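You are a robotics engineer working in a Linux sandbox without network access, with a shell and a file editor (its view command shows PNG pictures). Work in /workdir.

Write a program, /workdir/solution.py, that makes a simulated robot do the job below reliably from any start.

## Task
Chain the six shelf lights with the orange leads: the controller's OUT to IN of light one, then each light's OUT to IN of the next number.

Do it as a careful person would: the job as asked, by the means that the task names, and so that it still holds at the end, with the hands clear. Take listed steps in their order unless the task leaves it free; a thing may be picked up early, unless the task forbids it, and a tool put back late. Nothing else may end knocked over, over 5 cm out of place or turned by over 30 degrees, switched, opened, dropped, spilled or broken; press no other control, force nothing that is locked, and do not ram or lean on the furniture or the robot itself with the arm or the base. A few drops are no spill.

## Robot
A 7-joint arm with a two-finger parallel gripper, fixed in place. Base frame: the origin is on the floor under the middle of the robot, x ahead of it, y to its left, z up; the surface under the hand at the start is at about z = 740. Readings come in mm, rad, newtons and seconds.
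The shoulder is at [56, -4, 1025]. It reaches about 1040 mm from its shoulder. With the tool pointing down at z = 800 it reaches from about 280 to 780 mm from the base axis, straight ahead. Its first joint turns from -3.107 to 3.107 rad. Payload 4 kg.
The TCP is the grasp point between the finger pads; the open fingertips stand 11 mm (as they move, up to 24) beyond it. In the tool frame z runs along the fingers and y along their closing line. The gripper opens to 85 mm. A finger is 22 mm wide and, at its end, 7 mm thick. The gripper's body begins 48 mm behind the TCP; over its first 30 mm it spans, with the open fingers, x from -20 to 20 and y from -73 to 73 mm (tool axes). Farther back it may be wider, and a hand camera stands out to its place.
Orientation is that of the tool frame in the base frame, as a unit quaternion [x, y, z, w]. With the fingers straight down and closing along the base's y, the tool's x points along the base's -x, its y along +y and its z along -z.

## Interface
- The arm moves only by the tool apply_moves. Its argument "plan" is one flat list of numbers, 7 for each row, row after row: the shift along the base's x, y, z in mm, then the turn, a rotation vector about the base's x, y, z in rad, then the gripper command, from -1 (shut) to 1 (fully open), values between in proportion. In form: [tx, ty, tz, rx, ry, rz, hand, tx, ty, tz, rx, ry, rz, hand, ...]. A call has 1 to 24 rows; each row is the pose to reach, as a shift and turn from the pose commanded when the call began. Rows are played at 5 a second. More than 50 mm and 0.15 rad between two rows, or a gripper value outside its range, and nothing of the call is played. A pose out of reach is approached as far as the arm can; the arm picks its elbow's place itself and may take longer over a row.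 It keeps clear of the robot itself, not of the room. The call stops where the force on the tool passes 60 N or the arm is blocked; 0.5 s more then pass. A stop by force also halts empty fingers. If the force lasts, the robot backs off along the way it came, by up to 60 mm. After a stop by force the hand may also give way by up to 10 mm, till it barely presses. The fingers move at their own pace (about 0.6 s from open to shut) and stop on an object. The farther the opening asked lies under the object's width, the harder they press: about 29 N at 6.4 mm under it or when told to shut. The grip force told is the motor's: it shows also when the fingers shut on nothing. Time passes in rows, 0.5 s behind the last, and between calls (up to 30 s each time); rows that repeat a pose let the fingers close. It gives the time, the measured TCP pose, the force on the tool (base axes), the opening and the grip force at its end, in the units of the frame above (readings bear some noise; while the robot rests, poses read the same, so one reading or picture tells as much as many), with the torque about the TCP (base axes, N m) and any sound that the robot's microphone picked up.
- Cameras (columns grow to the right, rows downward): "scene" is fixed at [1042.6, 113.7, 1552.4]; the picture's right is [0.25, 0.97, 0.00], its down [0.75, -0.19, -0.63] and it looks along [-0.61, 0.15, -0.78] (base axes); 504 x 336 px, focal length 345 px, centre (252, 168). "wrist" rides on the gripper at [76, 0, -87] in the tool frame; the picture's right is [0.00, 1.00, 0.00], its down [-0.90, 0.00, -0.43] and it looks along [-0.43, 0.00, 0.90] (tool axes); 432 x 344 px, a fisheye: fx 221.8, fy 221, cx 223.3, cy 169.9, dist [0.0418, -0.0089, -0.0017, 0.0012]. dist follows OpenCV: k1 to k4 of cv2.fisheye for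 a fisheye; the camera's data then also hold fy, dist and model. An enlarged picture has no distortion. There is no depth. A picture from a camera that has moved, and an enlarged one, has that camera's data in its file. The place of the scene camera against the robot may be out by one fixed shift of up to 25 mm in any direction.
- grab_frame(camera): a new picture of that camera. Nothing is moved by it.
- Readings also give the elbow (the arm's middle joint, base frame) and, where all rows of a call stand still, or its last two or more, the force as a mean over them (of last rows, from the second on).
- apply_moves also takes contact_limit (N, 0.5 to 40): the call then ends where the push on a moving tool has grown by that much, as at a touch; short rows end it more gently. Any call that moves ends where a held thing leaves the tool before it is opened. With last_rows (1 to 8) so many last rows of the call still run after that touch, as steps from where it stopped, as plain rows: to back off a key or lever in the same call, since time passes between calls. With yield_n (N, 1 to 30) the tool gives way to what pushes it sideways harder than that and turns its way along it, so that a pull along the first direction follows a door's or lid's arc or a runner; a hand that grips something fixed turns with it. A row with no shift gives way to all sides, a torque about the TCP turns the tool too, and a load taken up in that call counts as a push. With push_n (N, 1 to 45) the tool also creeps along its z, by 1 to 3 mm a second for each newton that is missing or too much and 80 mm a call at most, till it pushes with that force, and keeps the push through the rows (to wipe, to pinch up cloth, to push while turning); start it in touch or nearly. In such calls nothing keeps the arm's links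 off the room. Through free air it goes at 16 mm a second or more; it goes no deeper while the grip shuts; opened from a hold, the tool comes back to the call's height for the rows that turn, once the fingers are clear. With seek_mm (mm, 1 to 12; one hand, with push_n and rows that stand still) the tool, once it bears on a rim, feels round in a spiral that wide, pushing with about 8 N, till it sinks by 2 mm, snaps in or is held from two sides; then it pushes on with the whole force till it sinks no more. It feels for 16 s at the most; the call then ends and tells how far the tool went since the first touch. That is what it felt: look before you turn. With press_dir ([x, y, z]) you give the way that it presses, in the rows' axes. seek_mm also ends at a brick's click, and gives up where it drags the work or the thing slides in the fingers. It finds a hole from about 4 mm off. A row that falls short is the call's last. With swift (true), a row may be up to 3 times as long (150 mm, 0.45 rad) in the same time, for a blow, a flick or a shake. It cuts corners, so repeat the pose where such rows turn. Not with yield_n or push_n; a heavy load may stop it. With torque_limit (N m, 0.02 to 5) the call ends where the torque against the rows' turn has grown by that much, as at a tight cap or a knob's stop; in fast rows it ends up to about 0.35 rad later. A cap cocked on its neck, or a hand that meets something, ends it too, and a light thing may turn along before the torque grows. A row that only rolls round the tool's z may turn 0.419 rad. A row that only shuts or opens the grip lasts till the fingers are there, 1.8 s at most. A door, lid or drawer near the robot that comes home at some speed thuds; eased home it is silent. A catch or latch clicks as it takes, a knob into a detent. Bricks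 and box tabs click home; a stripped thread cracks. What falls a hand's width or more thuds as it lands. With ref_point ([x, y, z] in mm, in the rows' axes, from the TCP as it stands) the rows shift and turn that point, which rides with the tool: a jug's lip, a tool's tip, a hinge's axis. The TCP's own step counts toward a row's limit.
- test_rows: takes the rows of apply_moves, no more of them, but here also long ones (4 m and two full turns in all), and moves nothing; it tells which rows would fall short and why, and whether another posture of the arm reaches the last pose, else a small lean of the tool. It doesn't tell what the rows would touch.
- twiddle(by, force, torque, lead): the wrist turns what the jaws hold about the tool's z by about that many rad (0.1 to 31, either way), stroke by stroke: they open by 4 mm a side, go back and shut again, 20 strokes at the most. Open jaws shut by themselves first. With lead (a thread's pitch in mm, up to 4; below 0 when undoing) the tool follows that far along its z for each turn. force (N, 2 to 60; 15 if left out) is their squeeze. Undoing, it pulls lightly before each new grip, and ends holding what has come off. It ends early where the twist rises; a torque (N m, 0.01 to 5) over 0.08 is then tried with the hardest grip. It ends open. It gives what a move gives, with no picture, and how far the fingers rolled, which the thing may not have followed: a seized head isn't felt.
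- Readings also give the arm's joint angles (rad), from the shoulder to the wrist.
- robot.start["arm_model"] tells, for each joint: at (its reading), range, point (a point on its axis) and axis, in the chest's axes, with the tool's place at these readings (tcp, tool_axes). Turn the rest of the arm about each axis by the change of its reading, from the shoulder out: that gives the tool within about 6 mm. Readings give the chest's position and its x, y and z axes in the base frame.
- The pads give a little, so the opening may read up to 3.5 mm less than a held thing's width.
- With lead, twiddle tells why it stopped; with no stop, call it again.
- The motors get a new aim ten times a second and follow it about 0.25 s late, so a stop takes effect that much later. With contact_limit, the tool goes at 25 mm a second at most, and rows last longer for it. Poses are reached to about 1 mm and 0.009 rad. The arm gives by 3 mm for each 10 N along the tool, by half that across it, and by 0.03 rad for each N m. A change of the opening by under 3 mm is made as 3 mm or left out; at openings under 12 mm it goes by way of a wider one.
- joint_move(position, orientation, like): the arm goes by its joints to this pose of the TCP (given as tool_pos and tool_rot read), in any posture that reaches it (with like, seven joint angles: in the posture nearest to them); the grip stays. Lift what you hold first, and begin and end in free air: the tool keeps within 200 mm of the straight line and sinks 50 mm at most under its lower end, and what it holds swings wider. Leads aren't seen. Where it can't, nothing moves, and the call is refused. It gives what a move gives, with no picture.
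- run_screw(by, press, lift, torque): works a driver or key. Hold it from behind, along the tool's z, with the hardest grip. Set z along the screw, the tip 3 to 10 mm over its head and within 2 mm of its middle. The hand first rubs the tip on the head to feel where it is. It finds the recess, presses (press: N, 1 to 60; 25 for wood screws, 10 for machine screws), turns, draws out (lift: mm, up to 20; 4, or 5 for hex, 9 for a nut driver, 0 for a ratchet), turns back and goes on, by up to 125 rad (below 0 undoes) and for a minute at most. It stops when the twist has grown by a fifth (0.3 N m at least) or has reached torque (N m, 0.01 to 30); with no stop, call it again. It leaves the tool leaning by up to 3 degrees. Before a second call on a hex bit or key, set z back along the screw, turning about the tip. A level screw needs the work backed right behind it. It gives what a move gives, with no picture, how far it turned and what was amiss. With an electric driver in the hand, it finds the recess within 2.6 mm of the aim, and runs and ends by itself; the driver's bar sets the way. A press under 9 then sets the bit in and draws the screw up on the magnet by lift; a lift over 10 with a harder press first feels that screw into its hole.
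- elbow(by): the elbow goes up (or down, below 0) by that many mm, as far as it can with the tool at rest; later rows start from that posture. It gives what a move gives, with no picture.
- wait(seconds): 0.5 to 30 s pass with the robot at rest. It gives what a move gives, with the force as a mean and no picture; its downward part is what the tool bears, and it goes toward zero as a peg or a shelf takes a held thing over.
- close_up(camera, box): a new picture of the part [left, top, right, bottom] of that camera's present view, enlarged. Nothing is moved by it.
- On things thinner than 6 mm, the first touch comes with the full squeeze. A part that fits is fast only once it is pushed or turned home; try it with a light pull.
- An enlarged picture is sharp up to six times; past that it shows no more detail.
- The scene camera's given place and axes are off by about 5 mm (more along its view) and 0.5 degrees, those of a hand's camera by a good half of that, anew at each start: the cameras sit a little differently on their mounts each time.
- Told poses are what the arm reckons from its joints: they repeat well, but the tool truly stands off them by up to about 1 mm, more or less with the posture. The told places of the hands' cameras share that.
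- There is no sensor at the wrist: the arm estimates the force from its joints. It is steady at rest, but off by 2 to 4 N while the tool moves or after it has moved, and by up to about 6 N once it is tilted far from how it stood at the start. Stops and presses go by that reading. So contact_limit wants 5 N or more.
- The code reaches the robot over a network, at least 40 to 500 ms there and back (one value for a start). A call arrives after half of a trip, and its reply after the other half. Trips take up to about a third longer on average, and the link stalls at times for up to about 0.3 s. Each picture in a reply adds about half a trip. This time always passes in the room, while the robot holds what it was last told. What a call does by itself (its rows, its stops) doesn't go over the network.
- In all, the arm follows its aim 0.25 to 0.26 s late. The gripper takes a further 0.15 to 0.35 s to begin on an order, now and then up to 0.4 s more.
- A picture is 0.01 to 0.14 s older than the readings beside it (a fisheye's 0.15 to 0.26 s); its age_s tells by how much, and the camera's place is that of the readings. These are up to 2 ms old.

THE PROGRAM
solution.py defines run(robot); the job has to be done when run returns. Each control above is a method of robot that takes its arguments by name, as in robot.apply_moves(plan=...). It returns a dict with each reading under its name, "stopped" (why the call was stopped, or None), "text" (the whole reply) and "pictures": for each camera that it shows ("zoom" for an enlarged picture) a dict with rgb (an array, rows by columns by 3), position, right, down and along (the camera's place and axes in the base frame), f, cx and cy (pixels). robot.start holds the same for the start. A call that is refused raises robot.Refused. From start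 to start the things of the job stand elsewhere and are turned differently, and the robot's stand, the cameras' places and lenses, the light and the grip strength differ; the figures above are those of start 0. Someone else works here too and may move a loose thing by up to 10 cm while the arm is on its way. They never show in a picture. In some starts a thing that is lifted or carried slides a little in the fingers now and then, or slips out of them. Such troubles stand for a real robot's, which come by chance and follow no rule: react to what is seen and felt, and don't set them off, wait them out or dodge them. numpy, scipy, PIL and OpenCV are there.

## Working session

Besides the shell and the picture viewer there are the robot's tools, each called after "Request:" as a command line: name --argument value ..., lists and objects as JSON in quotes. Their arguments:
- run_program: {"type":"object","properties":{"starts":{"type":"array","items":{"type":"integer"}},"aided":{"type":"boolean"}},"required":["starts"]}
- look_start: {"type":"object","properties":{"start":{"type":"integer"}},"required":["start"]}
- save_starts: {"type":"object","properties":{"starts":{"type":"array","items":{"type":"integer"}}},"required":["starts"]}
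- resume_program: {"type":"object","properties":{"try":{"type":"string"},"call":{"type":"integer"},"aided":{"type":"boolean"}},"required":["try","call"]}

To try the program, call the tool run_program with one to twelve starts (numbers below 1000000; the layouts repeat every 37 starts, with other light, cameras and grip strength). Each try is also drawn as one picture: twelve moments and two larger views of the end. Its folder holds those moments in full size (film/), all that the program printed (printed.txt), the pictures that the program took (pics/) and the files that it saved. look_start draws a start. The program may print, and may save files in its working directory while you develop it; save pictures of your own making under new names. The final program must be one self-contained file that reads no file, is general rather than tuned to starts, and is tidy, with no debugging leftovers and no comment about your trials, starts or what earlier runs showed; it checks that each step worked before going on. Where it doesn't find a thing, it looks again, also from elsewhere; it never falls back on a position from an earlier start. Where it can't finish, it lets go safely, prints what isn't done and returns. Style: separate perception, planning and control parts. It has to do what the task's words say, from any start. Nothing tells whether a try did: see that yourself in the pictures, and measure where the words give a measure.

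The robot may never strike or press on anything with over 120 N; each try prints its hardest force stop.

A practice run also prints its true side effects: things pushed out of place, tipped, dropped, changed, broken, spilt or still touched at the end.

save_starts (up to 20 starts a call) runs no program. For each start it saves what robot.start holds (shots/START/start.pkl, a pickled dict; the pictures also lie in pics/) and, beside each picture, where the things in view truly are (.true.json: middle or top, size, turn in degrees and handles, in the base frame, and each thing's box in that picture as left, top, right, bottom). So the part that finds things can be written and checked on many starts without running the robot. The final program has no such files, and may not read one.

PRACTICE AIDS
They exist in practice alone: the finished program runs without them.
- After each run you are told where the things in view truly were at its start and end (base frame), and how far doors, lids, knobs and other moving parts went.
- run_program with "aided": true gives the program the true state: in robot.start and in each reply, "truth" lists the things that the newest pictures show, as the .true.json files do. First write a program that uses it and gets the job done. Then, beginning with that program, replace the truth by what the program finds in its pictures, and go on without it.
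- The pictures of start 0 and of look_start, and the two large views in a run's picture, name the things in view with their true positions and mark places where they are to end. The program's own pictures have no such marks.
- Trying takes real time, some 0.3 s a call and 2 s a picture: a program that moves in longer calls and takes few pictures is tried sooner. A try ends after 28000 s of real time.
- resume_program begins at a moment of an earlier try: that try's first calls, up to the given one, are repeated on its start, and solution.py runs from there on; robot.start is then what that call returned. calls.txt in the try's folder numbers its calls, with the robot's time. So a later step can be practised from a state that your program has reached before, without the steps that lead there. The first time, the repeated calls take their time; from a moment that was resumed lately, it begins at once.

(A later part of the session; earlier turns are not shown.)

```bash
cd /workdir && cat src/10_base.py src/20_view.py
```

```text
"""Chain six shelf lights with the orange leads.

Perception reads the board and rebuilds plugs and cords in space from several
hand-camera views.  Planning chooses leads, grips and the lean of the hand.
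Control moves the arm, seats the plugs and checks every step.

A plug is held slantwise, its pin toward the camera side of the hand, so that
it can be taken from the table and pushed down into a socket with one grip.
Lengths are in mm, angles in rad, places in the base frame.
"""
import itertools
import re
from collections import Counter
from dataclasses import dataclass, replace
from functools import cached_property, lru_cache
from operator import attrgetter, itemgetter

import cv2
import numpy as np
from scipy import ndimage
from scipy.optimize import least_squares, linear_sum_assignment
from scipy.sparse.csgraph import connected_components
from scipy.spatial import cKDTree
from scipy.spatial.distance import pdist
from scipy.spatial.transform import Rotation

DEG = np.pi / 180
UP = np.array([0.0, 0.0, 1.0])

# The robot.
SURFACE_GUESS = 740.0
SHOULDER = np.array([60.0, 0.0, 1025.0])
UPPER_ARM, FOREARM, WRIST_TO_TCP = 421.0, 314.0, 310.0
WRIST_BEND_LIMIT = 1.95
FULL_GAP = 85.0
FINGERTIP, FINGER_HALF_WIDTH = 24.0, 11.0
CAMERA_AT = np.array([76.0, 0.0, -87.0])
CAMERA_PITCH = np.arcsin(0.43)

# A plug, along its axis from its middle, and its cord.
PIN_TIP, BODY_FRONT, BODY_REAR, TAIL_END = 22.0, 13.0, -13.0, -21.0
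BODY_HALF, BODY_ROUNDING, PIN_RADIUS = 6.0, 1.8, 2.6
CORD_RADIUS, CORD_LENGTH = 2.0, 249.0
PIN_LENGTH = PIN_TIP - BODY_FRONT

# The board.
TOP_HEIGHT, PLATE_HEIGHT = 36.5, 12.0
LENS_DIAMETER, LENS_HEIGHT, SOCKET_SPACING = 18.0, 1.5, 72.0


class StepFailed(Exception):
    """A step did not have the result that it was meant to have."""


# --------------------------------------------------------------------------
# Geometry
# --------------------------------------------------------------------------

def norm(v):
    return np.linalg.norm(v, axis=-1)


def unit(v):
    v = np.asarray(v, float)
    return v / np.maximum(norm(v), 1e-9)[..., None]


def level(v):
    return np.asarray(v, float) * [1, 1, 0]


def heading(angle):
    return np.array([np.cos(angle), np.sin(angle), 0.0])


def bearing(v):
    return float(np.arctan2(v[1], v[0]))


def outward(point):
    """The bearing of a point as seen from the shoulder."""
    return bearing(point - SHOULDER)


def wrap(angle, around=0.0):
    return around + (angle - around + np.pi) % (2 * np.pi) - np.pi


def turn(rotvec):
    return Rotation.from_rotvec(rotvec).as_matrix()


def box_distance(offset, half):
    """Signed distance of points from a box, given their offset from its middle."""
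    q = np.abs(offset) - half
    return norm(np.maximum(q, 0)) + np.minimum(q.max(axis=-1), 0)


def first_hit(eye, rays, boxes):
    """How far rays go before they meet one of the boxes, each given by two corners."""
    inverse = 1 / np.moveaxis(rays + 1e-9, -1, 0).astype(np.float32, order="C")
    distance = np.full(rays.shape[:-1], np.inf, np.float32)
    for corners in (boxes - eye).astype(np.float32):
        first, second = corners.reshape(2, 3, *[1] * distance.ndim) * inverse
        enter, leave = np.minimum(first, second).max(axis=0), np.maximum(first, second).min(axis=0)
        distance = np.where((0 < enter) & (enter < leave), np.minimum(distance, enter), distance)
    return distance


def nearest_distance(points, cloud):
    if len(cloud) == 0:
        return np.full(np.shape(points)[:-1], np.inf)
    return cKDTree(cloud).query(points)[0]


class Pose:
    """A TCP pose.  Azimuth is the bearing of the hand's camera side, counted
    on without wrapping; tilt swings the fingers toward it; roll, sideways."""

    DOWN = np.diag([1.0, -1.0, -1.0])

    def __init__(self, position, azimuth, tilt=0.0, roll=0.0):
        self.position = np.array(position, float)
        self.angles = np.array([azimuth, tilt, roll], float)
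        self.azimuth, self.tilt, self.roll = self.angles
        self.axes = Rotation.from_euler("ZXY", [azimuth, roll, -tilt]).as_matrix() @ self.DOWN

    @classmethod
    def from_axes(cls, position, axes, azimuth_near):
        azimuth, roll, pitch = Rotation.from_matrix(axes @ cls.DOWN).as_euler("ZXY")
        return cls(position, wrap(azimuth, azimuth_near), -pitch, roll)

    @classmethod
    def placing(cls, tool_point, at, *angles):
        """The pose that brings a point of the tool frame to a given place."""
        return cls(at - cls(at, *angles).axes @ tool_point, *angles)

    def shifted(self, by):
        return Pose(self.position + by, *self.angles)

    def at_height(self, z):
        return self.shifted(UP * (z - self.position[2]))

    def toward(self, other, share):
        return Pose(self.position + share * (other.position - self.position),
                    *(self.angles + share * (other.angles - self.angles)))

    def to_base(self, points):
        return self.position + points @ self.axes.T

    def to_tool(self, points):
        return (points - self.position) @ self.axes


def densify(poses, step, swing):
    """The poses after the first, filled in so that no step is longer than asked."""
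    dense = []
    for a, b in zip(poses, poses[1:]):
        change = np.abs(b.angles - a.angles)
        angle = np.hypot(change[0] + 0.5 * change[1] * (abs(a.roll) + abs(b.roll)), norm(change[1:]))
        count = int(max(norm(b.position - a.position) / step, angle / swing)) + 1
        dense += [a.toward(b, (i + 1) / count) for i in range(count)]
    return dense


@dataclass(eq=False)
class Plug:
    """A plug's middle and axes; the third axis runs toward the pin.  `misfit` tells
    how badly it matches the pictures and `blur`, how loosely they fix its place."""
    centre: np.ndarray
    axes: np.ndarray
    misfit: float = 0.0
    blur: float = 0.0

    @classmethod
    def along(cls, centre, direction, roll=0.0):
        direction = unit(direction)
        side = np.cross(UP, direction)
        side = turn(direction * roll) @ unit(side if norm(side) > 1e-3 else [0, 1, 0])
        return cls(np.array(centre, float), np.column_stack([np.cross(side, direction), side, direction]))

    @property
    def direction(self):
        return self.axes[:, 2]

    def point(self, s):
        return self.centre + np.multiply.outer(s, self.direction)

    def in_tool(self, pose):
        return Plug(pose.to_tool(self.centre), pose.axes.T @ self.axes)

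    def in_base(self, pose):
        return Plug(pose.to_base(self.centre), pose.axes @ self.axes)


def seated_plug(socket, roll=0.0):
    return Plug.along(socket + UP * (BODY_FRONT - 0.5), -UP, roll)


def lying_plug(place, angle, table):
    return Plug.along(level(place) + UP * (table + BODY_HALF), heading(angle))


def body_points(plugs):
    return np.reshape([plug.point(np.linspace(BODY_REAR + 3, BODY_FRONT - 3, 5)) for plug in plugs], (-1, 3))


@dataclass(eq=False)
class Lead:
    """Two plugs and the line of the cord from the first to the second."""
    plugs: tuple
    cord: np.ndarray
    doubt: float = 0.0

    @classmethod
    def stub(cls, plug):
        """A lead of which only one plug is known."""
        return cls((plug, plug), plug.point(np.array([TAIL_END])))

    def has(self, plug):
        return any(norm(own.centre - plug.centre) < 8 for own in self.plugs)

    def reversed(self):
        return Lead(self.plugs[::-1], self.cord[::-1], self.doubt)

    @property
    def points(self):
        return np.vstack([body_points(self.plugs), self.cord])


def points_of(leads):
    return np.concatenate([np.zeros((0, 3)), *(lead.points for lead in leads)])


class HandShape:
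    """The hand as boxes in the tool frame, each given by two corners."""

    FINGER = np.array([[[-11, 0, -14], [11, 8, FINGERTIP]], [[-13, 0, -30], [13, 20, -11]],
                       [[-13, 10, -48], [13, 33, -18]], [[-19, 4, -70], [19, 18, -28]]], float)
    BODY = np.array([[[-13, 25, -100], [13, 65, -48]], [[-13, -65, -100], [13, -25, -48]],
                     [[-20, -40, -80], [20, 40, -63]], [[-40, -40, -330], [40, 40, -78]],
                     [[-58, -20, -120], [-36, 20, -78]], [[60, -17, -120], [98, 17, -82]],
                     [[40, -17, -135], [85, 17, -105]], [[38, -46, -175], [74, 46, -141]]], float)

    @classmethod
    def fingers(cls, gap):
        one = cls.FINGER + [0, gap / 2, 0]
        return np.concatenate([one, np.sort(one * [1, -1, 1], axis=1)])

    @classmethod
    def boxes(cls, gap):
        return np.concatenate([cls.fingers(gap), cls.BODY])

    @classmethod
    @lru_cache(None)
    def skin(cls, gap):
        """Points along the edges of the boxes."""
        points = []
        for low, high in cls.boxes(gap):
            spacing = 11 if high[2] > -20 else 25
            ticks = [np.linspace(a, b, int((b - a) / spacing) + 2) for a, b in zip(low, high)]
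            grid = np.array(list(itertools.product(*ticks)))
            points.append(grid[((grid == low) | (grid == high)).sum(axis=1) >= 2])
        return np.concatenate(points)


# --------------------------------------------------------------------------
# Perception: pictures
# --------------------------------------------------------------------------

class View:
    """A picture without distortion, with its camera.  `mount` is the camera's
    true shift and turn against what the robot tells, in the camera's axes.
    `hand` is the pose and the gap of the hand, where it shows in the picture."""

    def __init__(self, picture, mount=(0,) * 6, white=(1, 1, 1), hand=None):
        self.picture, self.hand = picture, hand
        told = np.column_stack([picture["right"], picture["down"], picture["along"]])
        self.position = picture["position"] + told @ mount[:3]
        self.axes = told @ turn(mount[3:])
        self.focal = picture["f"]
        self.centre = np.array([picture["cx"], picture["cy"]]) - 0.5
        self.rgb = picture["rgb"].astype(np.float32) / np.float32(white)

    def project(self, points):
        """Pixels of points, and the size of a pixel at each of them."""
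        local = (points - self.position) @ self.axes
        depth = np.maximum(local[..., 2:], 1.0)
        return self.centre + self.focal * local[..., :2] / depth, depth[..., 0] / self.focal

    def rays(self, pixels):
        xy = (np.asarray(pixels, float) - self.centre) / self.focal
        return unit(xy @ self.axes[:, :2].T + self.axes[:, 2])

    def on_level(self, pixels, z):
        rays = self.rays(pixels)
        return self.position + rays * (z - self.position[2]) / rays[..., 2:]

    def colours(self, grid):
        """The picture as seen at a grid of points; black outside of it."""
        pixels = self.project(grid)[0].astype(np.float32)
        return cv2.remap(self.rgb, pixels[..., 0], pixels[..., 1], cv2.INTER_LINEAR)


def plan_grid(middle, right, half_width, half_height, pitch):
    """Points of a level rectangle, in the order of a picture taken from above."""
    xs = np.arange(-half_width, half_width + pitch / 2, pitch)
    ys = np.arange(half_height, -half_height - pitch / 2, -pitch)
    return middle + xs[None, :, None] * right + ys[:, None, None] * np.cross(UP, right)


def grid_point(grid, x, y):
    return grid[0, 0] + x * (grid[0, 1] - grid[0, 0]) + y * (grid[1, 0] - grid[0, 0])


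def disc(diameter):
    size = int(diameter) | 1
    return cv2.getStructuringElement(cv2.MORPH_ELLIPSE, (size, size))


def fisheye_pixels(camera, slopes):
    """Pixels of the plain hand-camera picture for rays given as (x/z, y/z)."""
    radius = np.maximum(norm(slopes), 1e-9)[..., None]
    angle = np.arctan(radius)
    bent = angle * (1 + sum(k * angle ** (2 * i + 2) for i, k in enumerate(camera["dist"])))
    return slopes * bent / radius * [camera["f"], camera["fy"]] + [camera["cx"], camera["cy"]]


def stitch(pictures):
    """Join enlarged pictures that were taken from one place into one."""
    if len(pictures) == 1:
        return pictures[0]
    focal = max(p["f"] for p in pictures)
    low = np.min([-np.array([p["cx"], p["cy"]]) / p["f"] for p in pictures], axis=0)
    high = np.max([(p["rgb"].shape[1::-1] - np.array([p["cx"], p["cy"]])) / p["f"] for p in pictures], axis=0)
    width, height = ((high - low) * focal).astype(int)
    cx, cy = -low * focal
    rgb = np.zeros((height, width, 3), np.uint8)
    for p in pictures:
        k = focal / p["f"]
        matrix = np.array([[k, 0, cx - 0.5 - k * (p["cx"] - 0.5)], [0, k, cy - 0.5 - k * (p["cy"] - 0.5)]])
        cv2.warpAffine(np.ascontiguousarray(p["rgb"], np.uint8), matrix, (int(width), int(height)),
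                       dst=rgb, borderMode=cv2.BORDER_TRANSPARENT)
    return {**pictures[0], "rgb": rgb, "f": focal, "cx": cx, "cy": cy}
```

```bash
cd /workdir && cat src/30_board.py
```

```text
# --------------------------------------------------------------------------
# Perception: the board
# --------------------------------------------------------------------------

def warmth(rgb):
    return (rgb[..., 0] - rgb[..., 2]) / (rgb[..., 0] + rgb[..., 2] + 20)


def redness(rgb):
    return (rgb[..., 0] - rgb[..., 1]) / (rgb[..., 0] + rgb[..., 1] + 20)


def rough_board_place(view):
    """Where orange and blue crowd together in the scene picture, or None."""
    grid = plan_grid(UP * (SURFACE_GUESS + TOP_HEIGHT / 2), heading(0), 1100, 1100, 2.5)
    rgb = view.colours(grid)

    def density(mask, reach):
        return ndimage.gaussian_filter(cv2.resize(mask.astype(np.float32), (110, 110), interpolation=cv2.INTER_AREA), reach / 20)

    orange = (redness(rgb) > 0.15) & (warmth(rgb) > 0.33)
    blue = (warmth(rgb) < -0.12) & (rgb[..., 2] > 1.15 * rgb[..., 1])
    score = density(orange, 130) * np.sqrt(density(blue, 110))
    if score.max() < 1e-4:
        return None
    row, column = np.unravel_index(score.argmax(), score.shape)
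    return grid[8 * row + 4, 8 * column + 4] + UP * TOP_HEIGHT / 2


def round_blobs(mask, smallest, largest):
    """Column, row and diameter of the round blobs in a mask."""
    count, labels, stats, _ = cv2.connectedComponentsWithStats(mask.astype(np.uint8), connectivity=4)
    for label in range(1, count):
        x, y, width, height, area = stats[label]
        diameter = 2 * np.sqrt(area / np.pi)
        if smallest <= diameter <= largest and max(width, height) < 1.5 * diameter:
            rows, columns = np.nonzero(labels[y:y + height, x:x + width] == label)
            spreads = np.linalg.eigvalsh(np.cov(columns, rows))
            if spreads[1] < 1.7 * spreads[0] and spreads.sum() < 1.12 * diameter ** 2 / 8:
                yield x + columns.mean(), y + rows.mean(), diameter


def ring_colour(view, middle, radius):
    return np.median(view.colours(ring(middle, radius, 24)[None])[0], axis=0)


def find_lenses(view, middle, half=420):
    """The amber lenses of the lights: warm discs on pale housings."""
    grid = plan_grid(middle, heading(0), half, half, 1.0)
    warm = cv2.GaussianBlur(warmth(view.colours(grid)), (0, 0), 1.0)
    lenses = []
    for threshold in (0.35, 0.25, 0.45, 0.15):
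        for x, y, _ in round_blobs(ndimage.binary_fill_holes(warm > threshold), 0.78 * LENS_DIAMETER, 1.3 * LENS_DIAMETER):
            point = grid_point(grid, x, y)
            around = ring_colour(view, point, 0.8 * LENS_DIAMETER)
            pale = abs(warmth(around)) < 0.15 and around[2] > 1.4 * ring_colour(view, point, 5)[2]
            if pale and nearest_distance(point, lenses) > LENS_DIAMETER:
                lenses.append(point)
    return lenses


def find_holes(view, middle, half=290, pitch=0.5):
    """Pixels of the sockets: small dark discs on a pale ground."""
    grid = plan_grid(middle, heading(0), half, half, pitch)
    grey = cv2.GaussianBlur(view.colours(grid).min(axis=2), (0, 0), 0.4 / pitch)
    ground = cv2.morphologyEx(grey, cv2.MORPH_CLOSE, disc(13 / pitch))
    depth = ground - grey
    deepest = cv2.dilate(depth, disc(7 / pitch))
    mask = (depth > 0.45 * deepest) & (deepest > 0.14 * ground) & (ground > 0.45 * np.percentile(ground, 99.5))
    holes = [grid_point(grid, x, y) for x, y, _ in round_blobs(filled_spots(mask, pitch), 6 / pitch, 11.8 / pitch)]
    holes = [h for h in holes if abs(warmth(ring_colour(view, h, 2))) < 0.25
             and ring_colour(view, h, 1.5).sum() < 0.88 * ring_colour(view, h, 8).sum()]
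    return view.project(np.reshape(holes, (-1, 3)))[0]


def filled_spots(mask, pitch):
    """Close the bright line that a socket's metal rim draws inside of its dark spot."""
    return cv2.morphologyEx(mask.astype(np.uint8), cv2.MORPH_CLOSE, disc(2.5 / pitch))


def clusters(points, reach):
    """Index lists of points that lie together."""
    groups = []
    for i, point in enumerate(points):
        group = next((g for g in groups if norm(points[g].mean(axis=0) - point) < reach), None)
        if group is None:
            groups.append([i])
        else:
            group.append(i)
    return groups


def calibrate(pictures, middle):
    """Fit the hand camera's mount and the sockets' places to several views of the board.
    The arm may stand a little off in each view; the spacing of a light's sockets gives the scale."""
    views = [View(p) for p in pictures]
    sightings = [(k, pixel) for k, view in enumerate(views) for pixel in find_holes(view, middle)]
    places = np.array([views[k].on_level(pixel, middle[2]) for k, pixel in sightings])
    groups = [g for g in clusters(places, 13) if len(g) >= 2]
    if len(groups) < 8:
        raise StepFailed("too few sockets are in view")
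    seen = [(n, *sightings[i]) for n, group in enumerate(groups) for i in group]
    hole, shot = np.array([(n, k) for n, k, _ in seen]).T
    eyes, axes = np.array([views[k].position for k in shot]), np.array([views[k].axes for k in shot])
    local_rays = np.array([views[k].rays(pixel) @ views[k].axes for _, k, pixel in seen])
    spreads = np.r_[[2.0] * 3, [0.004] * 3, np.tile([0.3] * 3 + [0.0008] * 3, len(views))]

    def holes_of(x):
        return np.column_stack([x[len(spreads):-1].reshape(-1, 2), np.full(len(groups), x[-1])])

    def misses(x):
        own = x[6:len(spreads)].reshape(-1, 6)[shot]
        rays = np.einsum("nij,nj->ni", turn(own[:, 3:]) @ axes @ turn(x[3:6]), local_rays)
        return np.cross(holes_of(x)[hole] - eyes - own[:, :3] - axes @ x[:3], rays)

    def spacings(x):
        return pdist(holes_of(x)) - SOCKET_SPACING

    def errors(x):
        return np.r_[misses(x)[trusted].ravel() / noise, x[:len(spreads)] / spreads, spacings(x)[paired] / 0.15]

    guess = np.r_[0 * spreads, np.ravel([places[g].mean(axis=0)[:2] for g in groups]), middle[2]]
    trusted, paired = np.ones(len(seen), bool), []
    for noise in (0.4, 0.15, 0.07):
        guess = least_squares(errors, guess, loss="soft_l1", f_scale=1.5, x_scale="jac", ftol=1e-4).x
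        trusted, paired = norm(misses(guess)) < 0.5 + 2 * noise, np.abs(spacings(guess)) < 1.5
    support = np.bincount(hole[trusted], minlength=len(groups))
    return guess[:6], holes_of(guess)[support >= 2]


def ink(views, middle, right, half_width, half_height):
    """The print on a level patch, from 0 (ground) to 1, averaged over the views that show it."""
    grid = plan_grid(middle, right, half_width, half_height, 0.5)
    patches = []
    for view in views:
        grey = view.colours(grid).mean(axis=2)
        darkest, ground = np.percentile(grey, [3, 70])
        if grey.min() > 3 and darkest < 0.9 * ground:
            patches.append((view.project(middle)[1], np.clip((ground - grey) / (ground - darkest), 0, 1)))
    if not patches:
        raise StepFailed("a label cannot be read")
    return np.mean([patch for _, patch in sorted(patches, key=lambda p: p[0])[:3]], axis=0)


def glyph(patch):
    """A patch's biggest mark, cut out at the size of the digit patterns."""
    labels, count = ndimage.label(patch > 0.45)
    rows, columns = ndimage.find_objects(labels)[np.bincount(labels.ravel())[1:].argmax()]
    height = rows.stop - rows.start
    middle = ((columns.start + columns.stop - 1) / 2, (rows.start + rows.stop - 1) / 2)
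    cut = cv2.getRectSubPix(patch.astype(np.float32), (round(height * 7 / 11), height), middle)
    return cv2.resize(cut, (7, 11), interpolation=cv2.INTER_AREA)


DIGIT_ROWS = [
    "0015820 0378730 0378730 0047760 1688861 0278730",
    "0179930 1898981 1798981 0069970 1898861 0798981",
    "0279930 2982893 1872793 0188970 1872110 1981682",
    "0018930 3971793 0112792 0385970 1886630 2981120",
    "0008930 0222982 0007971 0583970 1898971 2985630",
    "0008930 0005960 0006971 0762970 1542792 2998981",
    "0008930 0039710 0111892 2852970 0110793 2982893",
    "0008930 0288200 2861793 3965982 2751793 2981793",
    "0008930 0795110 2972792 4999994 3972782 2982892",
    "0008930 2999882 1798971 1224981 2898971 0798981",
    "0006820 2788872 0378730 0002760 0378730 0278730",
]
DIGITS = np.array([[[int(c) for c in word] for word in row.split()] for row in DIGIT_ROWS]).transpose(1, 0, 2)


class Board:
    """The lights and the controller.  `inputs` and `outputs` hold the sockets by the light's
    number; the controller's is output 0.  Link k joins the sockets 2k and 2k + 1."""

    def __init__(self, lenses, right, inputs, outputs):
        self.lenses = np.array(lenses)
        self.links = range(len(inputs))
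        self.sockets = np.array([socket for link in self.links for socket in (outputs[link], inputs[link + 1])])
        self.middle = self.lenses.mean(axis=0)
        self.axes = np.column_stack([right, np.cross(UP, right), UP])
        self.top = self.middle[2]
        self.table = self.top - TOP_HEIGHT
        housings = [self.local(lens) + [[-56, -40, -TOP_HEIGHT], [56, 14, 0]] for lens in lenses]
        housings.append(self.local(outputs[0]) + [[-26, -28, -TOP_HEIGHT], [128, 38, 0]])
        corners = np.concatenate(housings)
        plate = np.array([corners.min(axis=0) - [12, 17, 0], corners.max(axis=0) + [15, 9, PLATE_HEIGHT - TOP_HEIGHT]])
        self.boxes = np.array([plate, *housings])

    def local(self, points):
        return (points - self.middle) @ self.axes

    def clearance(self, points):
        """Distance of points from the board and the table."""
        local = self.local(points)
        distance = points[..., 2] - self.table
        for low, high in self.boxes:
            distance = np.minimum(distance, box_distance(local - (low + high) / 2, (high - low) / 2))
        return distance

    def sight(self, eye, rays):
        """How far rays go before they meet the board."""
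        return first_hit(self.local(eye), rays @ self.axes, self.boxes)

    def distance_beside(self, points):
        """How far points lie outside of the board's outline."""
        low, high = self.boxes[0, :, :2]
        return box_distance(self.local(points)[..., :2] - (low + high) / 2, (high - low) / 2)

    def corners(self, margin):
        """The corners of the board's outline, widened by a margin, on the table."""
        (left, near), (right, far) = self.boxes[0, :, :2] + [[-margin], [margin]]
        return self.middle + np.array([[left, near, -TOP_HEIGHT], [right, near, -TOP_HEIGHT],
                                       [right, far, -TOP_HEIGHT], [left, far, -TOP_HEIGHT]]) @ self.axes.T

    def misses(self, lenses, holes, motion=(0.0, 0.0, 0.0)):
        """How far lenses and holes that are seen lie from the board's own, in units of what
        is usual, once the board is shifted along x and y and turned as `motion` says."""
        def moved(points):
            return self.middle + (points - self.middle) @ turn(UP * motion[2]).T + level(motion)

        return np.r_[nearest_distance(lenses, moved(self.lenses)) / 2.2, nearest_distance(holes, moved(self.sockets)) / 1.2]

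    def move_onto(self, lenses, holes):
        """Follow the board to where its lenses and holes are seen; give its old and its new pose."""
        if len(lenses) < 2 or len(lenses) + len(holes) < 4:
            raise StepFailed("the board has moved out of view")
        trials = [level(seen - self.middle - turn(UP * angle) @ (own - self.middle)) + UP * angle
                  for seen, own, angle in itertools.product(lenses, self.lenses, np.arange(-45, 46, 1.5) * DEG)]
        guess = min(trials, key=lambda motion: np.minimum(self.misses(lenses, holes, motion), 5).sum() + norm(motion) / 40)
        motion = least_squares(lambda x: self.misses(lenses, holes, x), guess, loss="cauchy", x_scale=[1, 1, 0.01]).x
        old, new = Pose(self.middle, 0), Pose(self.middle + level(motion), motion[2])
        self.lenses, self.sockets = (new.to_base(old.to_tool(points)) for points in (self.lenses, self.sockets))
        self.middle, self.axes = new.position, turn(UP * motion[2]) @ self.axes
        return old, new


def board_marks(views, middle):
    """The lenses and the empty sockets on which several views agree."""
    lenses = [lens - LENS_HEIGHT * UP for view in views for lens in find_lenses(view, middle + LENS_HEIGHT * UP, 300)]
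    holes = [hole for view in views for hole in view.on_level(find_holes(view, middle, 240), middle[2])]
    return [np.reshape([np.median(seen[group], axis=0) for group in clusters(seen, 6) if len(group) >= 2], (-1, 3))
            for seen in (np.array(lenses), np.array(holes))]


def read_board(views, holes):
    """Tell the sockets apart by the numbers and words that are printed beside them."""
    seen = np.array([lens for view in views for lens in find_lenses(view, holes.mean(axis=0) + LENS_HEIGHT * UP, 300)])
    lenses = [np.median(seen[group], axis=0) - LENS_HEIGHT * UP for group in clusters(seen, 12)]
    beside = [np.flatnonzero(np.abs(norm(holes - lens) - SOCKET_SPACING / 2 - 1) < 5) for lens in lenses]
    lights = [(lens, holes[near]) for lens, near in zip(lenses, beside) if len(near)]
    whole = [(lens, pair) for lens, pair in lights if len(pair) == 2]
    if len(lights) != len(DIGITS) or not whole:
        raise StepFailed("not all six lights are in view")
    roughly = np.cross(sum(lens - pair.mean(axis=0) for lens, pair in whole), UP)
    right = unit(sum((a - b) * np.sign((a - b) @ roughly) for _, (a, b) in whole))
    away = np.cross(UP, right)

    marks = [glyph(ink(views, lens - 25 * away, right, 12, 13)).ravel() for lens, _ in lights]
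    likeness = np.corrcoef(marks, DIGITS.reshape(len(DIGITS), -1))[:len(marks), len(marks):]
    order, digits = linear_sum_assignment(-likeness)
    if likeness[order, digits].min() < 0.6:
        raise StepFailed("a light's number cannot be read")

    def word_width(place):
        return np.ptp(np.flatnonzero(ink(views, place - 31 * away, right, 16, 6).max(axis=0) > 0.55))

    inputs, outputs = {}, {}
    for (lens, sockets), digit in zip(lights, digits):
        out_side = max((-right, right), key=lambda side: word_width(lens + side * SOCKET_SPACING / 2))
        for socket in sockets:
            (outputs if (socket - lens) @ out_side > 0 else inputs)[digit + 1] = socket

    def darkness_around(hole):
        shades = [[ring_colour(view, hole, radius).sum() for radius in (8, 17)] for view in views]
        return np.median([1 - outer / inner for inner, outer in shades if min(inner, outer) > 0] or [0])

    apart = [hole for hole in holes if nearest_distance(hole, [lens for lens, _ in lights]) > 50]
    if apart and darkness_around(max(apart, key=darkness_around)) > 0.35:
        outputs[0] = max(apart, key=darkness_around)
    if not all(n + 1 in inputs and n in outputs for n in range(len(DIGITS))):
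        raise StepFailed("not all sockets are in view")
    return Board([lens for lens, _ in lights], right, inputs, outputs)


def white_of(views, board):
    """The camera's colour cast, taken from the lights' pale housings."""
    shades = np.array([ring_colour(view, socket, 9) for view in views for socket in board.sockets[1::2]])
    shades = shades[shades.min(axis=1) > 20]
    return np.median(shades / shades.mean(axis=1, keepdims=True), axis=0)


def fit_scene_mount(picture, board):
    """The scene camera's true shift and turn, from where it sees the lenses and the sockets."""
    def fit(mount, pixels, known, reach):
        distances, nearest = cKDTree(known).query(View(picture, mount).on_level(pixels, known[0, 2]))
        points, pixels = known[nearest[distances < reach]], pixels[distances < reach]
        if len(points) < 3:
            return mount
        camera = {**picture, "rgb": picture["rgb"][:1, :1]}
        return least_squares(lambda x: np.r_[(View(camera, x).project(points)[0] - pixels).ravel(), x[:3] / 40, x[3:] * 45],
                             mount, loss="soft_l1", x_scale="jac").x

    told = View(picture)
    lenses = told.project(np.reshape(find_lenses(told, board.middle + LENS_HEIGHT * UP, 300), (-1, 3)))[0]
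    mount = fit(np.zeros(6), lenses, board.lenses + LENS_HEIGHT * UP, 45)
    return fit(mount, find_holes(View(picture, mount), board.middle), board.sockets, 4)


class Table:
    """Where there is bare table round the board, told by its colour."""

    PITCH = 5.0

    def __init__(self, views, board, lying):
        """`lying` are points of things that are known to lie on the table."""
        self.axes = board.axes
        grid = plan_grid(board.middle - UP * TOP_HEIGHT, board.axes[:, 0], 700, 700, self.PITCH)
        self.corner = grid[0, 0]
        certain = np.zeros(grid.shape[:2], np.uint8)
        hull = cv2.convexHull(np.rint(self.cells(np.vstack([lying, board.corners(0)]))).astype(np.int32))
        cv2.fillConvexPoly(certain, hull, 1)
        sample = (certain > 0) & (board.distance_beside(grid) > 25)
        votes = np.zeros(certain.shape)
        for view in views:
            rgb = view.colours(grid)
            seen = rgb.min(axis=2) > 0
            if np.sum(seen & sample) > 200:
                tint = np.dstack([cv2.medianBlur(warmth(rgb), 5), 1.5 * cv2.medianBlur(redness(rgb), 5)])
                alike = norm(tint - np.median(tint[seen & sample], axis=0)) < 0.04
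                votes += np.where(alike | ndimage.binary_dilation(redness(rgb) > 0.1, iterations=2), 1, -1) * seen
        near = ndimage.distance_transform_edt(certain == 0) * self.PITCH < 130
        bare = ndimage.binary_fill_holes(ndimage.binary_dilation(certain, iterations=2) | (near & (votes > 0)))
        labels = ndimage.label(ndimage.binary_opening(bare, iterations=3))[0]
        self.depth = ndimage.distance_transform_edt(labels == labels[certain > 0].max()) * self.PITCH

    def cells(self, points):
        return ((points - self.corner) @ self.axes)[..., :2] * [1, -1] / self.PITCH

    def margin(self, points):
        """How far points lie inside of the table's known part."""
        return ndimage.map_coordinates(self.depth, np.atleast_2d(self.cells(points)).T[::-1], order=1)
```

```bash
cd /workdir && cat src/40_leads.py src/50_reach.py
```

```text
# --------------------------------------------------------------------------
# Perception: plugs and cords
# --------------------------------------------------------------------------

class Outline:
    """The orange parts of a view, as a distance from their edge."""

    ORANGE, AMBER_HUE = 0.14, 0.445

    def __init__(self, view, board):
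        self.view = view
        rgb = cv2.GaussianBlur(view.rgb, (0, 0), 0.5)
        self.size = np.array(rgb.shape[1::-1])
        rays = view.rays(np.stack(np.meshgrid(*map(np.arange, self.size)), axis=-1))
        self.sight = np.where(view.rgb.max(axis=2) > 0, board.sight(view.position, rays) + 5, 0)
        if view.hand:
            pose, gap = view.hand
            self.sight = np.minimum(self.sight, first_hit(pose.to_tool(view.position), rays @ pose.axes, HandShape.boxes(gap)))
        smooth = cv2.GaussianBlur(rgb, (0, 0), 0.8)
        amber = smooth[..., 1] - smooth[..., 2] > self.AMBER_HUE * (smooth[..., 0] - smooth[..., 2])
        lenses = board.lenses + LENS_HEIGHT * UP - view.position
        at_lens = (norm(lenses) ** 2 - (rays @ lenses.T) ** 2 < (0.68 * LENS_DIAMETER) ** 2).any(axis=2)
        strength = np.where(amber & at_lens, 0, redness(rgb)).astype(np.float32)
        fine = (cv2.resize(strength, None, fx=3, fy=3) > self.ORANGE).astype(np.uint8)
        inward, outside = (cv2.distanceTransform(m, cv2.DIST_L2, cv2.DIST_MASK_PRECISE) for m in (fine, 1 - fine))
        self.inside = cv2.blur(np.where(fine, inward - 0.5, 0.5 - outside), (3, 3))[1::3, 1::3] / 3

    def room(self, points):
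        """Radius of the biggest ball round each point that looks all orange; NaN where it isn't seen."""
        pixels, pixel_size = self.view.project(points)
        within = np.clip(pixels, 0, self.size - 1)
        inside = ndimage.map_coordinates(self.inside, [within[..., 1], within[..., 0]], order=1)
        columns, rows = np.moveaxis(np.rint(within).astype(int), -1, 0)
        seen = (within == pixels).all(axis=-1) & (norm(points - self.view.position) < self.sight[rows, columns])
        return np.where(seen, inside * pixel_size, np.nan)

    def ridge_rays(self):
        """Rays through the middle lines of the orange parts."""
        ridge = (self.inside > 0.5) & (self.inside > cv2.dilate(self.inside, disc(3)) - 0.35)
        return self.view.rays(np.argwhere(ridge)[:, ::-1])


def sphere_directions(count):
    z = 1 - 2 * (np.arange(count) + 0.5) / count
    angle = np.arange(count) * np.pi * (3 - np.sqrt(5))
    return np.column_stack([np.sqrt(1 - z * z) * np.cos(angle), np.sqrt(1 - z * z) * np.sin(angle), z])


class PlugShape:
    """Probe points inside of a plug, and how far points lie from its outline."""

    half = np.array([BODY_HALF + 0.25, BODY_HALF + 0.25, (BODY_FRONT - BODY_REAR) / 2]) - BODY_ROUNDING
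    middle = np.array([0, 0, (BODY_FRONT + BODY_REAR) / 2])
    edges = [*itertools.product((-1, 1), (-1, 1), (-0.8, -0.3, 0.3, 0.8)), (1, 0, 1), (-1, 0, 1), (0, 1, 1), (0, -1, 1), (0, 0, 1)]
    probes = np.vstack([middle + half * edges, np.outer(TAIL_END + np.array([5, 2, -2, -6]), UP)])
    weights = np.where(np.arange(len(probes)) < len(edges), 1.0, 2.5)
    pin = np.outer([PIN_TIP - 6, PIN_TIP - 3, PIN_TIP], UP)
    tail = np.outer(TAIL_END + np.array([8, 5, 2, -2, -6]), UP)
    tail_radii = np.array([4.7, 4.15, 3.4, 2.4, 2.1])

    @classmethod
    def room(cls, points, sight):
        """Distance of points from the orange outline as seen along `sight`, all in the plug's axes."""
        normals = unit(np.cross(sight[..., None, :] + 1e-6, np.eye(3)))
        extent = np.abs(normals) @ cls.half
        body = (extent[..., None] - np.abs(normals @ (points - cls.middle).T)).min(axis=-2) + BODY_ROUNDING
        offsets = points - cls.tail[:, None]
        across = np.sqrt(np.maximum(norm(offsets) ** 2 - np.tensordot(sight, offsets, (-1, -1)) ** 2, 0))
        return np.maximum(body, (cls.tail_radii[:, None] - across).max(axis=-2))


class Sighting:
    """Plugs and cords in space, rebuilt from views of the same place."""

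    FAIR_FIT, WORST_FIT, WORST_DOUBT = 0.6, 1.0, 30.0

    def __init__(self, views, board):
        self.views, self.board = views, board
        self.outlines = [Outline(view, board) for view in views]
        self.eyes = np.array([view.position for view in views]).reshape(-1, 3)

    def rooms(self, points):
        return np.array([outline.room(points) for outline in self.outlines])

    def cloud(self, reach=230.0):
        """Points that look orange from all sides, and the thickness at each."""
        points, thickness = [np.zeros((0, 3))], [np.zeros(0)]
        heights = self.board.table + np.arange(0, reach, 2.0)
        for outline in self.outlines:
            rays, eye = outline.ridge_rays()[:, None], outline.view.position
            trials = eye + rays * (heights[:, None] - eye[2]) / np.minimum(rays[..., 2:], -0.05)
            rooms = self.rooms(trials)
            witnesses = np.isfinite(rooms).sum(axis=0)
            room = np.nan_to_num(rooms, nan=np.inf).min(axis=0)
            lying = heights < self.board.table + 2 * BODY_HALF + 4
            room[witnesses < np.where(lying, 2, min(3, max(2, len(self.views))))] = -1
            peak = (room > 0.6) & (room == ndimage.maximum_filter1d(room, 9, axis=1))
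            points.append(trials[peak])
            thickness.append(room[peak])
        return np.concatenate(points), np.concatenate(thickness)

    def compare(self, probes, centres, axes):
        """The room seen and the room expected at the probes, by view, trial plug and probe."""
        sight = np.einsum("vki,kij->vkj", unit(centres - self.eyes[:, None]), axes)
        points = centres[:, :, None] + probes @ axes.transpose(0, 2, 1)
        return np.array([o.room(p) for o, p in zip(self.outlines, points)]), PlugShape.room(probes, sight)

    def misfits(self, centres, axes):
        """How badly trial plugs match: missing orange counts in full, orange round about less so."""
        errors = np.subtract(*self.compare(PlugShape.probes, centres, axes))
        seen = np.isfinite(errors)
        costs = np.nan_to_num(np.where(errors < 0, np.minimum(-errors, 5), np.minimum(errors, 1.0)))
        mean = (costs * PlugShape.weights).sum(axis=(0, 2)) / np.maximum(seen.sum(axis=(0, 2)), 1)
        at_pin, expected = self.compare(PlugShape.pin, centres, axes)
        stray = np.nan_to_num(np.clip(at_pin - np.maximum(expected, -2), 0, 2)).mean(axis=(0, 2))
        in_view = np.average(seen, 2, PlugShape.weights).sum(axis=0) >= min(1.75, 0.6 * len(self.views))
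        return np.where(in_view, mean + 0.1 * stray, np.inf)

    def refined(self, guesses, rounds=14, hold=(0.0,) * 6):
        """Trial plugs, each moved to where its outline matches best.  Every view may be off
        by a little.  `hold` is the stiffness with which shift and turn stay at the guess."""
        count = len(self.views)
        start, start_axes = np.array([g.centre for g in guesses]), np.array([g.axes for g in guesses])
        stiffness = np.r_[hold, np.full(3 * count, 2.0 if count > 1 else 1e6)]
        damping = np.r_[[0.15] * 3, [25.0] * 3, np.zeros(3 * count)]
        x = np.zeros((len(guesses), len(stiffness)))

        def posed(x):
            return start + x[:, :3] + x[:, 6:].reshape(-1, count, 3).swapaxes(0, 1), turn(x[:, 3:6]) @ start_axes

        def errors_at(x):
            return np.subtract(*self.compare(PlugShape.probes, *posed(x))).swapaxes(0, 1)

        for scale in np.geomspace(2.0, 0.6, rounds):
            errors = errors_at(x)
            nudges = np.eye(6, x.shape[1]) * np.repeat([0.3, 0.02], 3)[:, None]
            slopes = np.nan_to_num(np.stack([(errors_at(x + h) - errors) / h.sum() for h in nudges], axis=-1))
            own = slopes[..., None, :3] * np.eye(count)[:, None, :, None]
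            slopes = np.concatenate([slopes, own.reshape(*errors.shape, -1)], axis=-1).reshape(len(x), -1, x.shape[1])
            errors = np.nan_to_num(errors).reshape(len(x), -1, 1)
            weighted = (slopes * (1 + (errors / scale) ** 2) ** np.where(errors > 0, -1.5, -0.5)).swapaxes(1, 2)
            x = x - np.linalg.solve(weighted @ slopes + np.diag(stiffness + damping),
                                    weighted @ errors + (stiffness * x)[..., None])[..., 0]
        centres, axes = posed(x)
        misfits = self.misfits(centres, axes) + 0.04 * (x[:, 6:] ** 2).sum(axis=1) / count
        return sorted(map(Plug, start + x[:, :3], axes, misfits), key=lambda plug: plug.misfit)

    def plug_at(self, seed):
        """The plug that best explains a thick spot."""
        directions = sphere_directions(400)
        shifts = np.array([-9.0, -6, -3, 0, 3, 6, 9])
        stations = np.array([-27, -21, -17, -12, -7, 0, 7, 11, 17, 20.0])
        profile = np.array([2, 2.8, 3.9, 5, 6.5, 6.5, 6, 2, -1, -1])
        points = seed + directions[:, None, None] * (shifts[:, None] + stations)[..., None]
        errors = np.nan_to_num(self.rooms(points) - profile)
        costs = np.where(errors < 0, np.minimum(-errors, 6) * (profile > 0), 0.4 * np.minimum(errors, 3)).sum(axis=(0, 3))
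        guesses = []
        for _ in range(6):
            i, j = np.unravel_index(costs.argmin(), costs.shape)
            guesses += [Plug.along(seed + shifts[j] * directions[i], directions[i], roll * DEG) for roll in (0, 30, 60)]
            costs[directions @ directions[i] > 0.85] = np.inf
        if seed[2] < self.board.table + 3 * BODY_HALF:
            guesses += [Plug.along(level(seed) + UP * (self.board.table + BODY_HALF), way) for way in ring(np.zeros(3), 1, 10)]
        return self.refined(self.refined(guesses, rounds=6)[:5])[0]

    def plug_in(self, socket):
        """The plug that stands in a socket, or None."""
        plug = self.refined([seated_plug(socket, roll * DEG) for roll in (0, 30, 60)], hold=(0.3, 0.3, 0.1, 100, 100, 0))[0]
        offset = plug.centre - seated_plug(socket).centre
        stands = norm(level(offset)) < 3.5 and abs(offset[2]) < 9 and plug.direction[2] < -0.96
        return plug if stands and plug.misfit < 1.3 and not self.refutes(body_points([plug]), 4.0) else None

    def shows(self, points):
        return np.isfinite(self.rooms(points)).sum(axis=0) >= 2

    def blur(self, plug):
        """By how much one pixel in the views leaves a plug's place in doubt."""
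        knowledge = 1e-4 * np.eye(3)
        for view, rooms in zip(self.views, self.rooms(plug.point(np.linspace(TAIL_END - 6, PIN_TIP, 8)))):
            way = unit(plug.centre - view.position)
            knowledge += np.isfinite(rooms).mean() ** 3 * (np.eye(3) - np.outer(way, way)) / view.project(plug.centre)[1] ** 2
        return np.linalg.eigvalsh(knowledge)[0] ** -0.5

    def refutes(self, points, room=-2.5):
        """Whether points of a thing turn out not to be orange."""
        return np.sum((self.rooms(points) < room).sum(axis=0) >= min(2, len(self.views))) >= 2

    def plugs(self, known=()):
        """The plugs in view, apart from those that are known."""
        found = []
        points, thickness = self.cloud()
        seeds = points[np.argsort(-thickness)[:np.sum(thickness > 4.6)]]
        seeds = seeds[nearest_distance(seeds, body_points(known)) > 10]
        while len(seeds) and len(found) < 40:
            found.append(self.plug_at(seeds[0]))
            explained = body_points(found[-1:] if found[-1].misfit < self.FAIR_FIT else [])
            seeds = seeds[(nearest_distance(seeds, explained) > 10) & (norm(seeds - seeds[0]) > 6)]
        kept = []
        for plug in sorted(found, key=lambda plug: plug.misfit):
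            apart = nearest_distance(body_points([plug]), body_points([*kept, *known])).min() > 9
            if plug.misfit < self.WORST_FIT and apart and self.board.clearance(plug.centre) > 1:
                kept.append(replace(plug, blur=self.blur(plug)))
        return kept

    def cords_from(self, plug, others, step=6.0, beam=200):
        """Follow a plug's cord; give the likeliest way to each other plug that it may lead to."""
        bends = np.array([[0, 0]] + [size * heading((i + size * 3) * np.pi / 4)[:2] for size in (0.12, 0.28, 0.55) for i in range(8)])
        bend_costs = 5.0 * norm(bends) ** 2
        paths, ways, costs = plug.point(TAIL_END)[None, None], -plug.direction[None], np.zeros(1)
        best = {}
        for length in np.arange(step, 1.15 * CORD_LENGTH, step):
            side = unit(np.cross(ways, [0.01, 0.02, 1]))
            turned = unit(ways[:, None] + bends @ np.stack([side, np.cross(ways, side)], axis=1))
            points = (paths[:, -1:] + step * turned).reshape(-1, 3)
            lack = np.nan_to_num(np.clip(0.8 * CORD_RADIUS - self.rooms(points), 0, 5), nan=1.0)
            totals = (costs[:, None] + bend_costs).ravel() + 0.5 * (lack ** 2).mean(axis=0)
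            order = np.argsort(totals)[:6 * beam]
            cells = np.rint(points[order] / 2) @ [1e3, 1e6, 1e9] + np.rint(turned.reshape(-1, 3)[order] * 4) @ [1, 10, 100]
            order = order[np.sort(np.unique(cells, return_index=True)[1])][:beam]
            totals[order] += 0.2 * np.clip(1 - self.board.clearance(points[order]), 0, 5) ** 2
            paths = np.concatenate([paths[order // len(bends)], points[order, None]], axis=1)
            ways, costs = turned.reshape(-1, 3)[order], totals[order]
            for k, other in enumerate(others if length > 0.8 * CORD_LENGTH else []):
                offset = other.point(TAIL_END) - paths[:, -1]
                ahead = offset @ other.direction
                miss = norm(offset - np.clip(ahead, 0, step)[:, None] * other.direction)
                doubts = costs + 0.3 * miss ** 2 + 6 * (1 - ways @ other.direction) + ((length + ahead - CORD_LENGTH) / 8) ** 2
                if other is not plug and doubts.min() < (best[k].doubt if k in best else self.WORST_DOUBT):
                    best[k] = Lead((plug, other), paths[doubts.argmin()], doubts.min())
            if costs.min() > self.WORST_DOUBT:
                break
        return [lead for lead in best.values() if self.shows(lead.cord).mean() > 0.75]

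    def leads(self, plugs):
        """Pair plugs up by their cords."""
        options = sorted((lead for plug in plugs for lead in self.cords_from(plug, plugs)), key=lambda lead: lead.doubt)
        leads = []
        for option in options:
            if not any(a is b for lead in leads for a in lead.plugs for b in option.plugs):
                leads.append(option)
        return leads


def settled(plug, board, slack=0.2):
    """A plug that seems to lie flat on the table, within `slack`, put exactly so.  One that
    is propped up by its cord keeps its pitch; its roll gives way to the fingers."""
    height = plug.centre[2] - board.table - BODY_HALF
    if abs(height) < 14 * slack and abs(plug.direction[2]) < slack:
        upright = lying_plug(plug.centre, bearing(plug.direction), board.table)
    else:
        upright = Plug.along(plug.centre - UP * min(height, 0), plug.direction) if height < 6 else plug
    return replace(plug, centre=upright.centre, axes=upright.axes)


def orange_spots(view, board):
    """Places on the table round the board where a view shows orange."""
    grid = plan_grid(level(board.middle) + UP * (board.table + BODY_HALF), heading(0), 750, 750, 1.5)
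    rgb = view.colours(grid)
    spots = grid[(redness(rgb) > 0.16) & (warmth(rgb) > 0.33) & (rgb[..., 1] > 1.2 * rgb[..., 2])]
    return spots[(board.distance_beside(spots) > 0) & (board.distance_beside(spots) < 400)]


def biggest_patch(spots, reach=210.0):
    """The biggest group of spots that hang together, as far as one look can take it in."""
    cells = np.unique(np.rint(spots / 10), axis=0) * 10
    labels = connected_components(norm(cells[:, None] - cells) < 45)[1]
    patch = cells[labels == np.bincount(labels).argmax()]
    end = patch[norm(patch - patch.mean(axis=0)).argmax()]
    within = norm(patch[:, None] - patch) < reach
    return patch[within[np.argmax(within.sum(axis=1) * (norm(patch - end) < reach))]]


class Bench:
    """What is known of the leads: the plugs that stand in the sockets, in the order of the board's
    sockets, the leads that have been traced, and the loose plugs whose cords have not."""

    SHARP = 2.2

    def __init__(self, board):
        self.board = board
        self.standing = [None] * len(board.sockets)
        self.leads, self.strays = [], []

    def socket_of(self, plug):
        """The number of the socket that a plug stands in, or None."""
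        near = [i for i, other in enumerate(self.standing) if other and norm(other.centre - plug.centre) < 10]
        return near[0] if near else None

    def lead_from(self, socket):
        """The lead that begins in the socket with that number, or None."""
        both_ways = (way for lead in self.leads for way in (lead, lead.reversed()))
        return next((lead for lead in both_ways if self.socket_of(lead.plugs[0]) == socket), None)

    @property
    def arches(self):
        """The leads that join the two sockets of a link, by that link."""
        leads = {link: self.lead_from(2 * link) for link in self.board.links}
        return {link: lead for link, lead in leads.items() if lead and self.socket_of(lead.plugs[1]) == 2 * link + 1}

    @property
    def loose(self):
        return [lead for lead in self.leads if all(self.socket_of(plug) is None for plug in lead.plugs)]

    @property
    def free_plugs(self):
        return [plug for lead in self.leads for plug in lead.plugs if self.socket_of(plug) is None] + self.strays

    def forget(self, plug):
        """Drop what is known of a plug that is being moved, and of its lead."""
        def is_other(other):
            return other is not None and norm(other.centre - plug.centre) > 8

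        self.leads = [lead for lead in self.leads if not lead.has(plug)]
        self.strays = list(filter(is_other, self.strays))
        self.standing = [other if is_other(other) else None for other in self.standing]

    def sharpest(self, plug):
        """A plug just seen, or what a closer look has shown of it before."""
        same = [old for old in self.free_plugs if plug.blur > 1.5 and norm(old.centre - plug.centre) < min(2 * plug.blur, 12)]
        return min([plug, *same], key=lambda plug: plug.blur)

    def move_with_board(self, old, new):
        """Take the standing plugs and the finished links along from the board's old pose to its new one."""
        def moved(plug):
            return plug and plug.in_tool(old).in_base(new)

        arches = [Lead(tuple(map(moved, lead.plugs)), new.to_base(old.to_tool(lead.cord)), lead.doubt) for lead in self.arches.values()]
        self.leads, self.standing = self.loose + arches, list(map(moved, self.standing))

    def settle(self, lead):
        held = [self.socket_of(plug) is not None for plug in lead.plugs]
        plugs = (plug if fast else settled(plug, self.board, 0.06 if any(held) else 0.2) for plug, fast in zip(lead.plugs, held))
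        return replace(lead, plugs=tuple(plugs))

    def update(self, sighting):
        arches = self.arches
        for i, socket in enumerate(self.board.sockets):
            body = body_points([seated_plug(socket)])
            if sighting.shows(body).all():
                self.standing[i] = None if sighting.refutes(body, 1.5) else sighting.plug_in(socket) or self.standing[i]
        arches = {link: lead for link, lead in arches.items() if all(self.standing[2 * link:2 * link + 2])}
        anchors = [plug for i, plug in enumerate(self.standing) if plug and i // 2 not in arches]
        free = list(map(self.sharpest, sighting.plugs([plug for plug in self.standing if plug])))
        leads = list(map(self.settle, sighting.leads(anchors + free)))
        for link, lead in arches.items():
            leads += sighting.cords_from(self.standing[2 * link], [self.standing[2 * link + 1]]) or [lead]
        for lead in self.leads:
            renewed = nearest_distance(body_points(lead.plugs), body_points([p for new in leads for p in new.plugs])).min() < 6
            if not renewed and not sighting.refutes(lead.points):
                leads.append(lead)
        unseen = [plug for plug in self.strays if not sighting.shows(body_points([plug])).all()]
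        traced = body_points([plug for lead in leads for plug in lead.plugs])
        self.leads = leads
        self.strays = [settled(plug, self.board) for plug in free + unseen
                       if nearest_distance(plug.centre, traced) > 8 and plug.misfit < Sighting.FAIR_FIT]

    def obstacles(self, taken=None, leads=None):
        """Everything but the plug that is to be taken and its cord."""
        leads = self.leads if leads is None else leads
        plugs = [p for lead in leads for p in lead.plugs if self.socket_of(p) is None] + self.strays + [p for p in self.standing if p]
        if taken:
            plugs = [plug for plug in plugs if norm(plug.centre - taken.centre) > 8]
        return Obstacles(self.board, plugs, [lead.cord for lead in leads if not (taken and lead.has(taken))])


# --------------------------------------------------------------------------
# Planning: reach and viewpoints
# --------------------------------------------------------------------------

def reach_margin(pose):
    """How far a pose lies inside of the arm's reach with the elbow up, in mm."""
    arm = pose.position - WRIST_TO_TCP * pose.axes[:, 2] - SHOULDER
    span = norm(arm)
    margin = min(UPPER_ARM + FOREARM - 8 - span, span - 290)
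    if margin < 0:
        return margin
    along = (span ** 2 + UPPER_ARM ** 2 - FOREARM ** 2) / (2 * span)
    lift = unit(UP - unit(arm) * arm[2] / span)
    elbow = unit(arm) * along + lift * np.sqrt(UPPER_ARM ** 2 - along ** 2)
    bend = np.arccos(np.clip(unit(arm - elbow) @ pose.axes[:, 2], -1, 1))
    return min(margin, 200 * (WRIST_BEND_LIMIT - bend))


def drawn_in(pose, margin=15.0):
    """A pose, moved toward or away from the robot till it is within reach."""
    shifts = sorted(np.arange(-300, 101, 10), key=abs)
    poses = (pose.shifted(shift * heading(outward(pose.position))) for shift in shifts)
    return next((near for near in poses if reach_margin(near) > margin), pose)


def aiming_pose(eye, target, azimuth):
    """The hand camera at `eye`, with the target amid the part of its view that is free of fingers."""
    ahead, aside, rise = turn(-UP * azimuth) @ unit(target - eye)
    return Pose.placing(CAMERA_AT, eye, azimuth, np.arcsin(ahead) + CAMERA_PITCH - 16 * DEG, np.arctan2(aside, -rise))


def viewpoints(target, eye_height, count=3, spread=22 * DEG, phase=0.0, twist=0.0):
    """Poses on a cone round a target; the cone leans toward the robot as far as reach demands.
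    On its two sides the hand is turned by `twist`, either way."""
    out, best = outward(target), []
    for lean in np.array([0, 4, -4, 8, -8, 12, -12, 16, -16, 20, 24, 28, 32, 36, 40, 44]) * DEG:
        poses = []
        for i in range(count):
            across = heading(phase + np.pi + 2 * np.pi * i / count) * [0.8, 1, 0]
            way = turn(UP * out) @ turn([0, -lean, 0]) @ (UP + np.tan(spread) * across)
            eye = target + way * (eye_height - target[2]) / way[2]
            pose = aiming_pose(eye, target, out + twist * np.clip(1.5 * across[1], -1, 1))
            if reach_margin(pose) > 10 and norm(level(pose.position)) > 270:
                poses.append(pose)
        best = max(best, poses, key=len)
        if len(best) == count:
            break
    return best


def ring(middle, radius, count=12):
    return np.array([middle + radius * heading(2 * np.pi * i / count) for i in range(count)])
```

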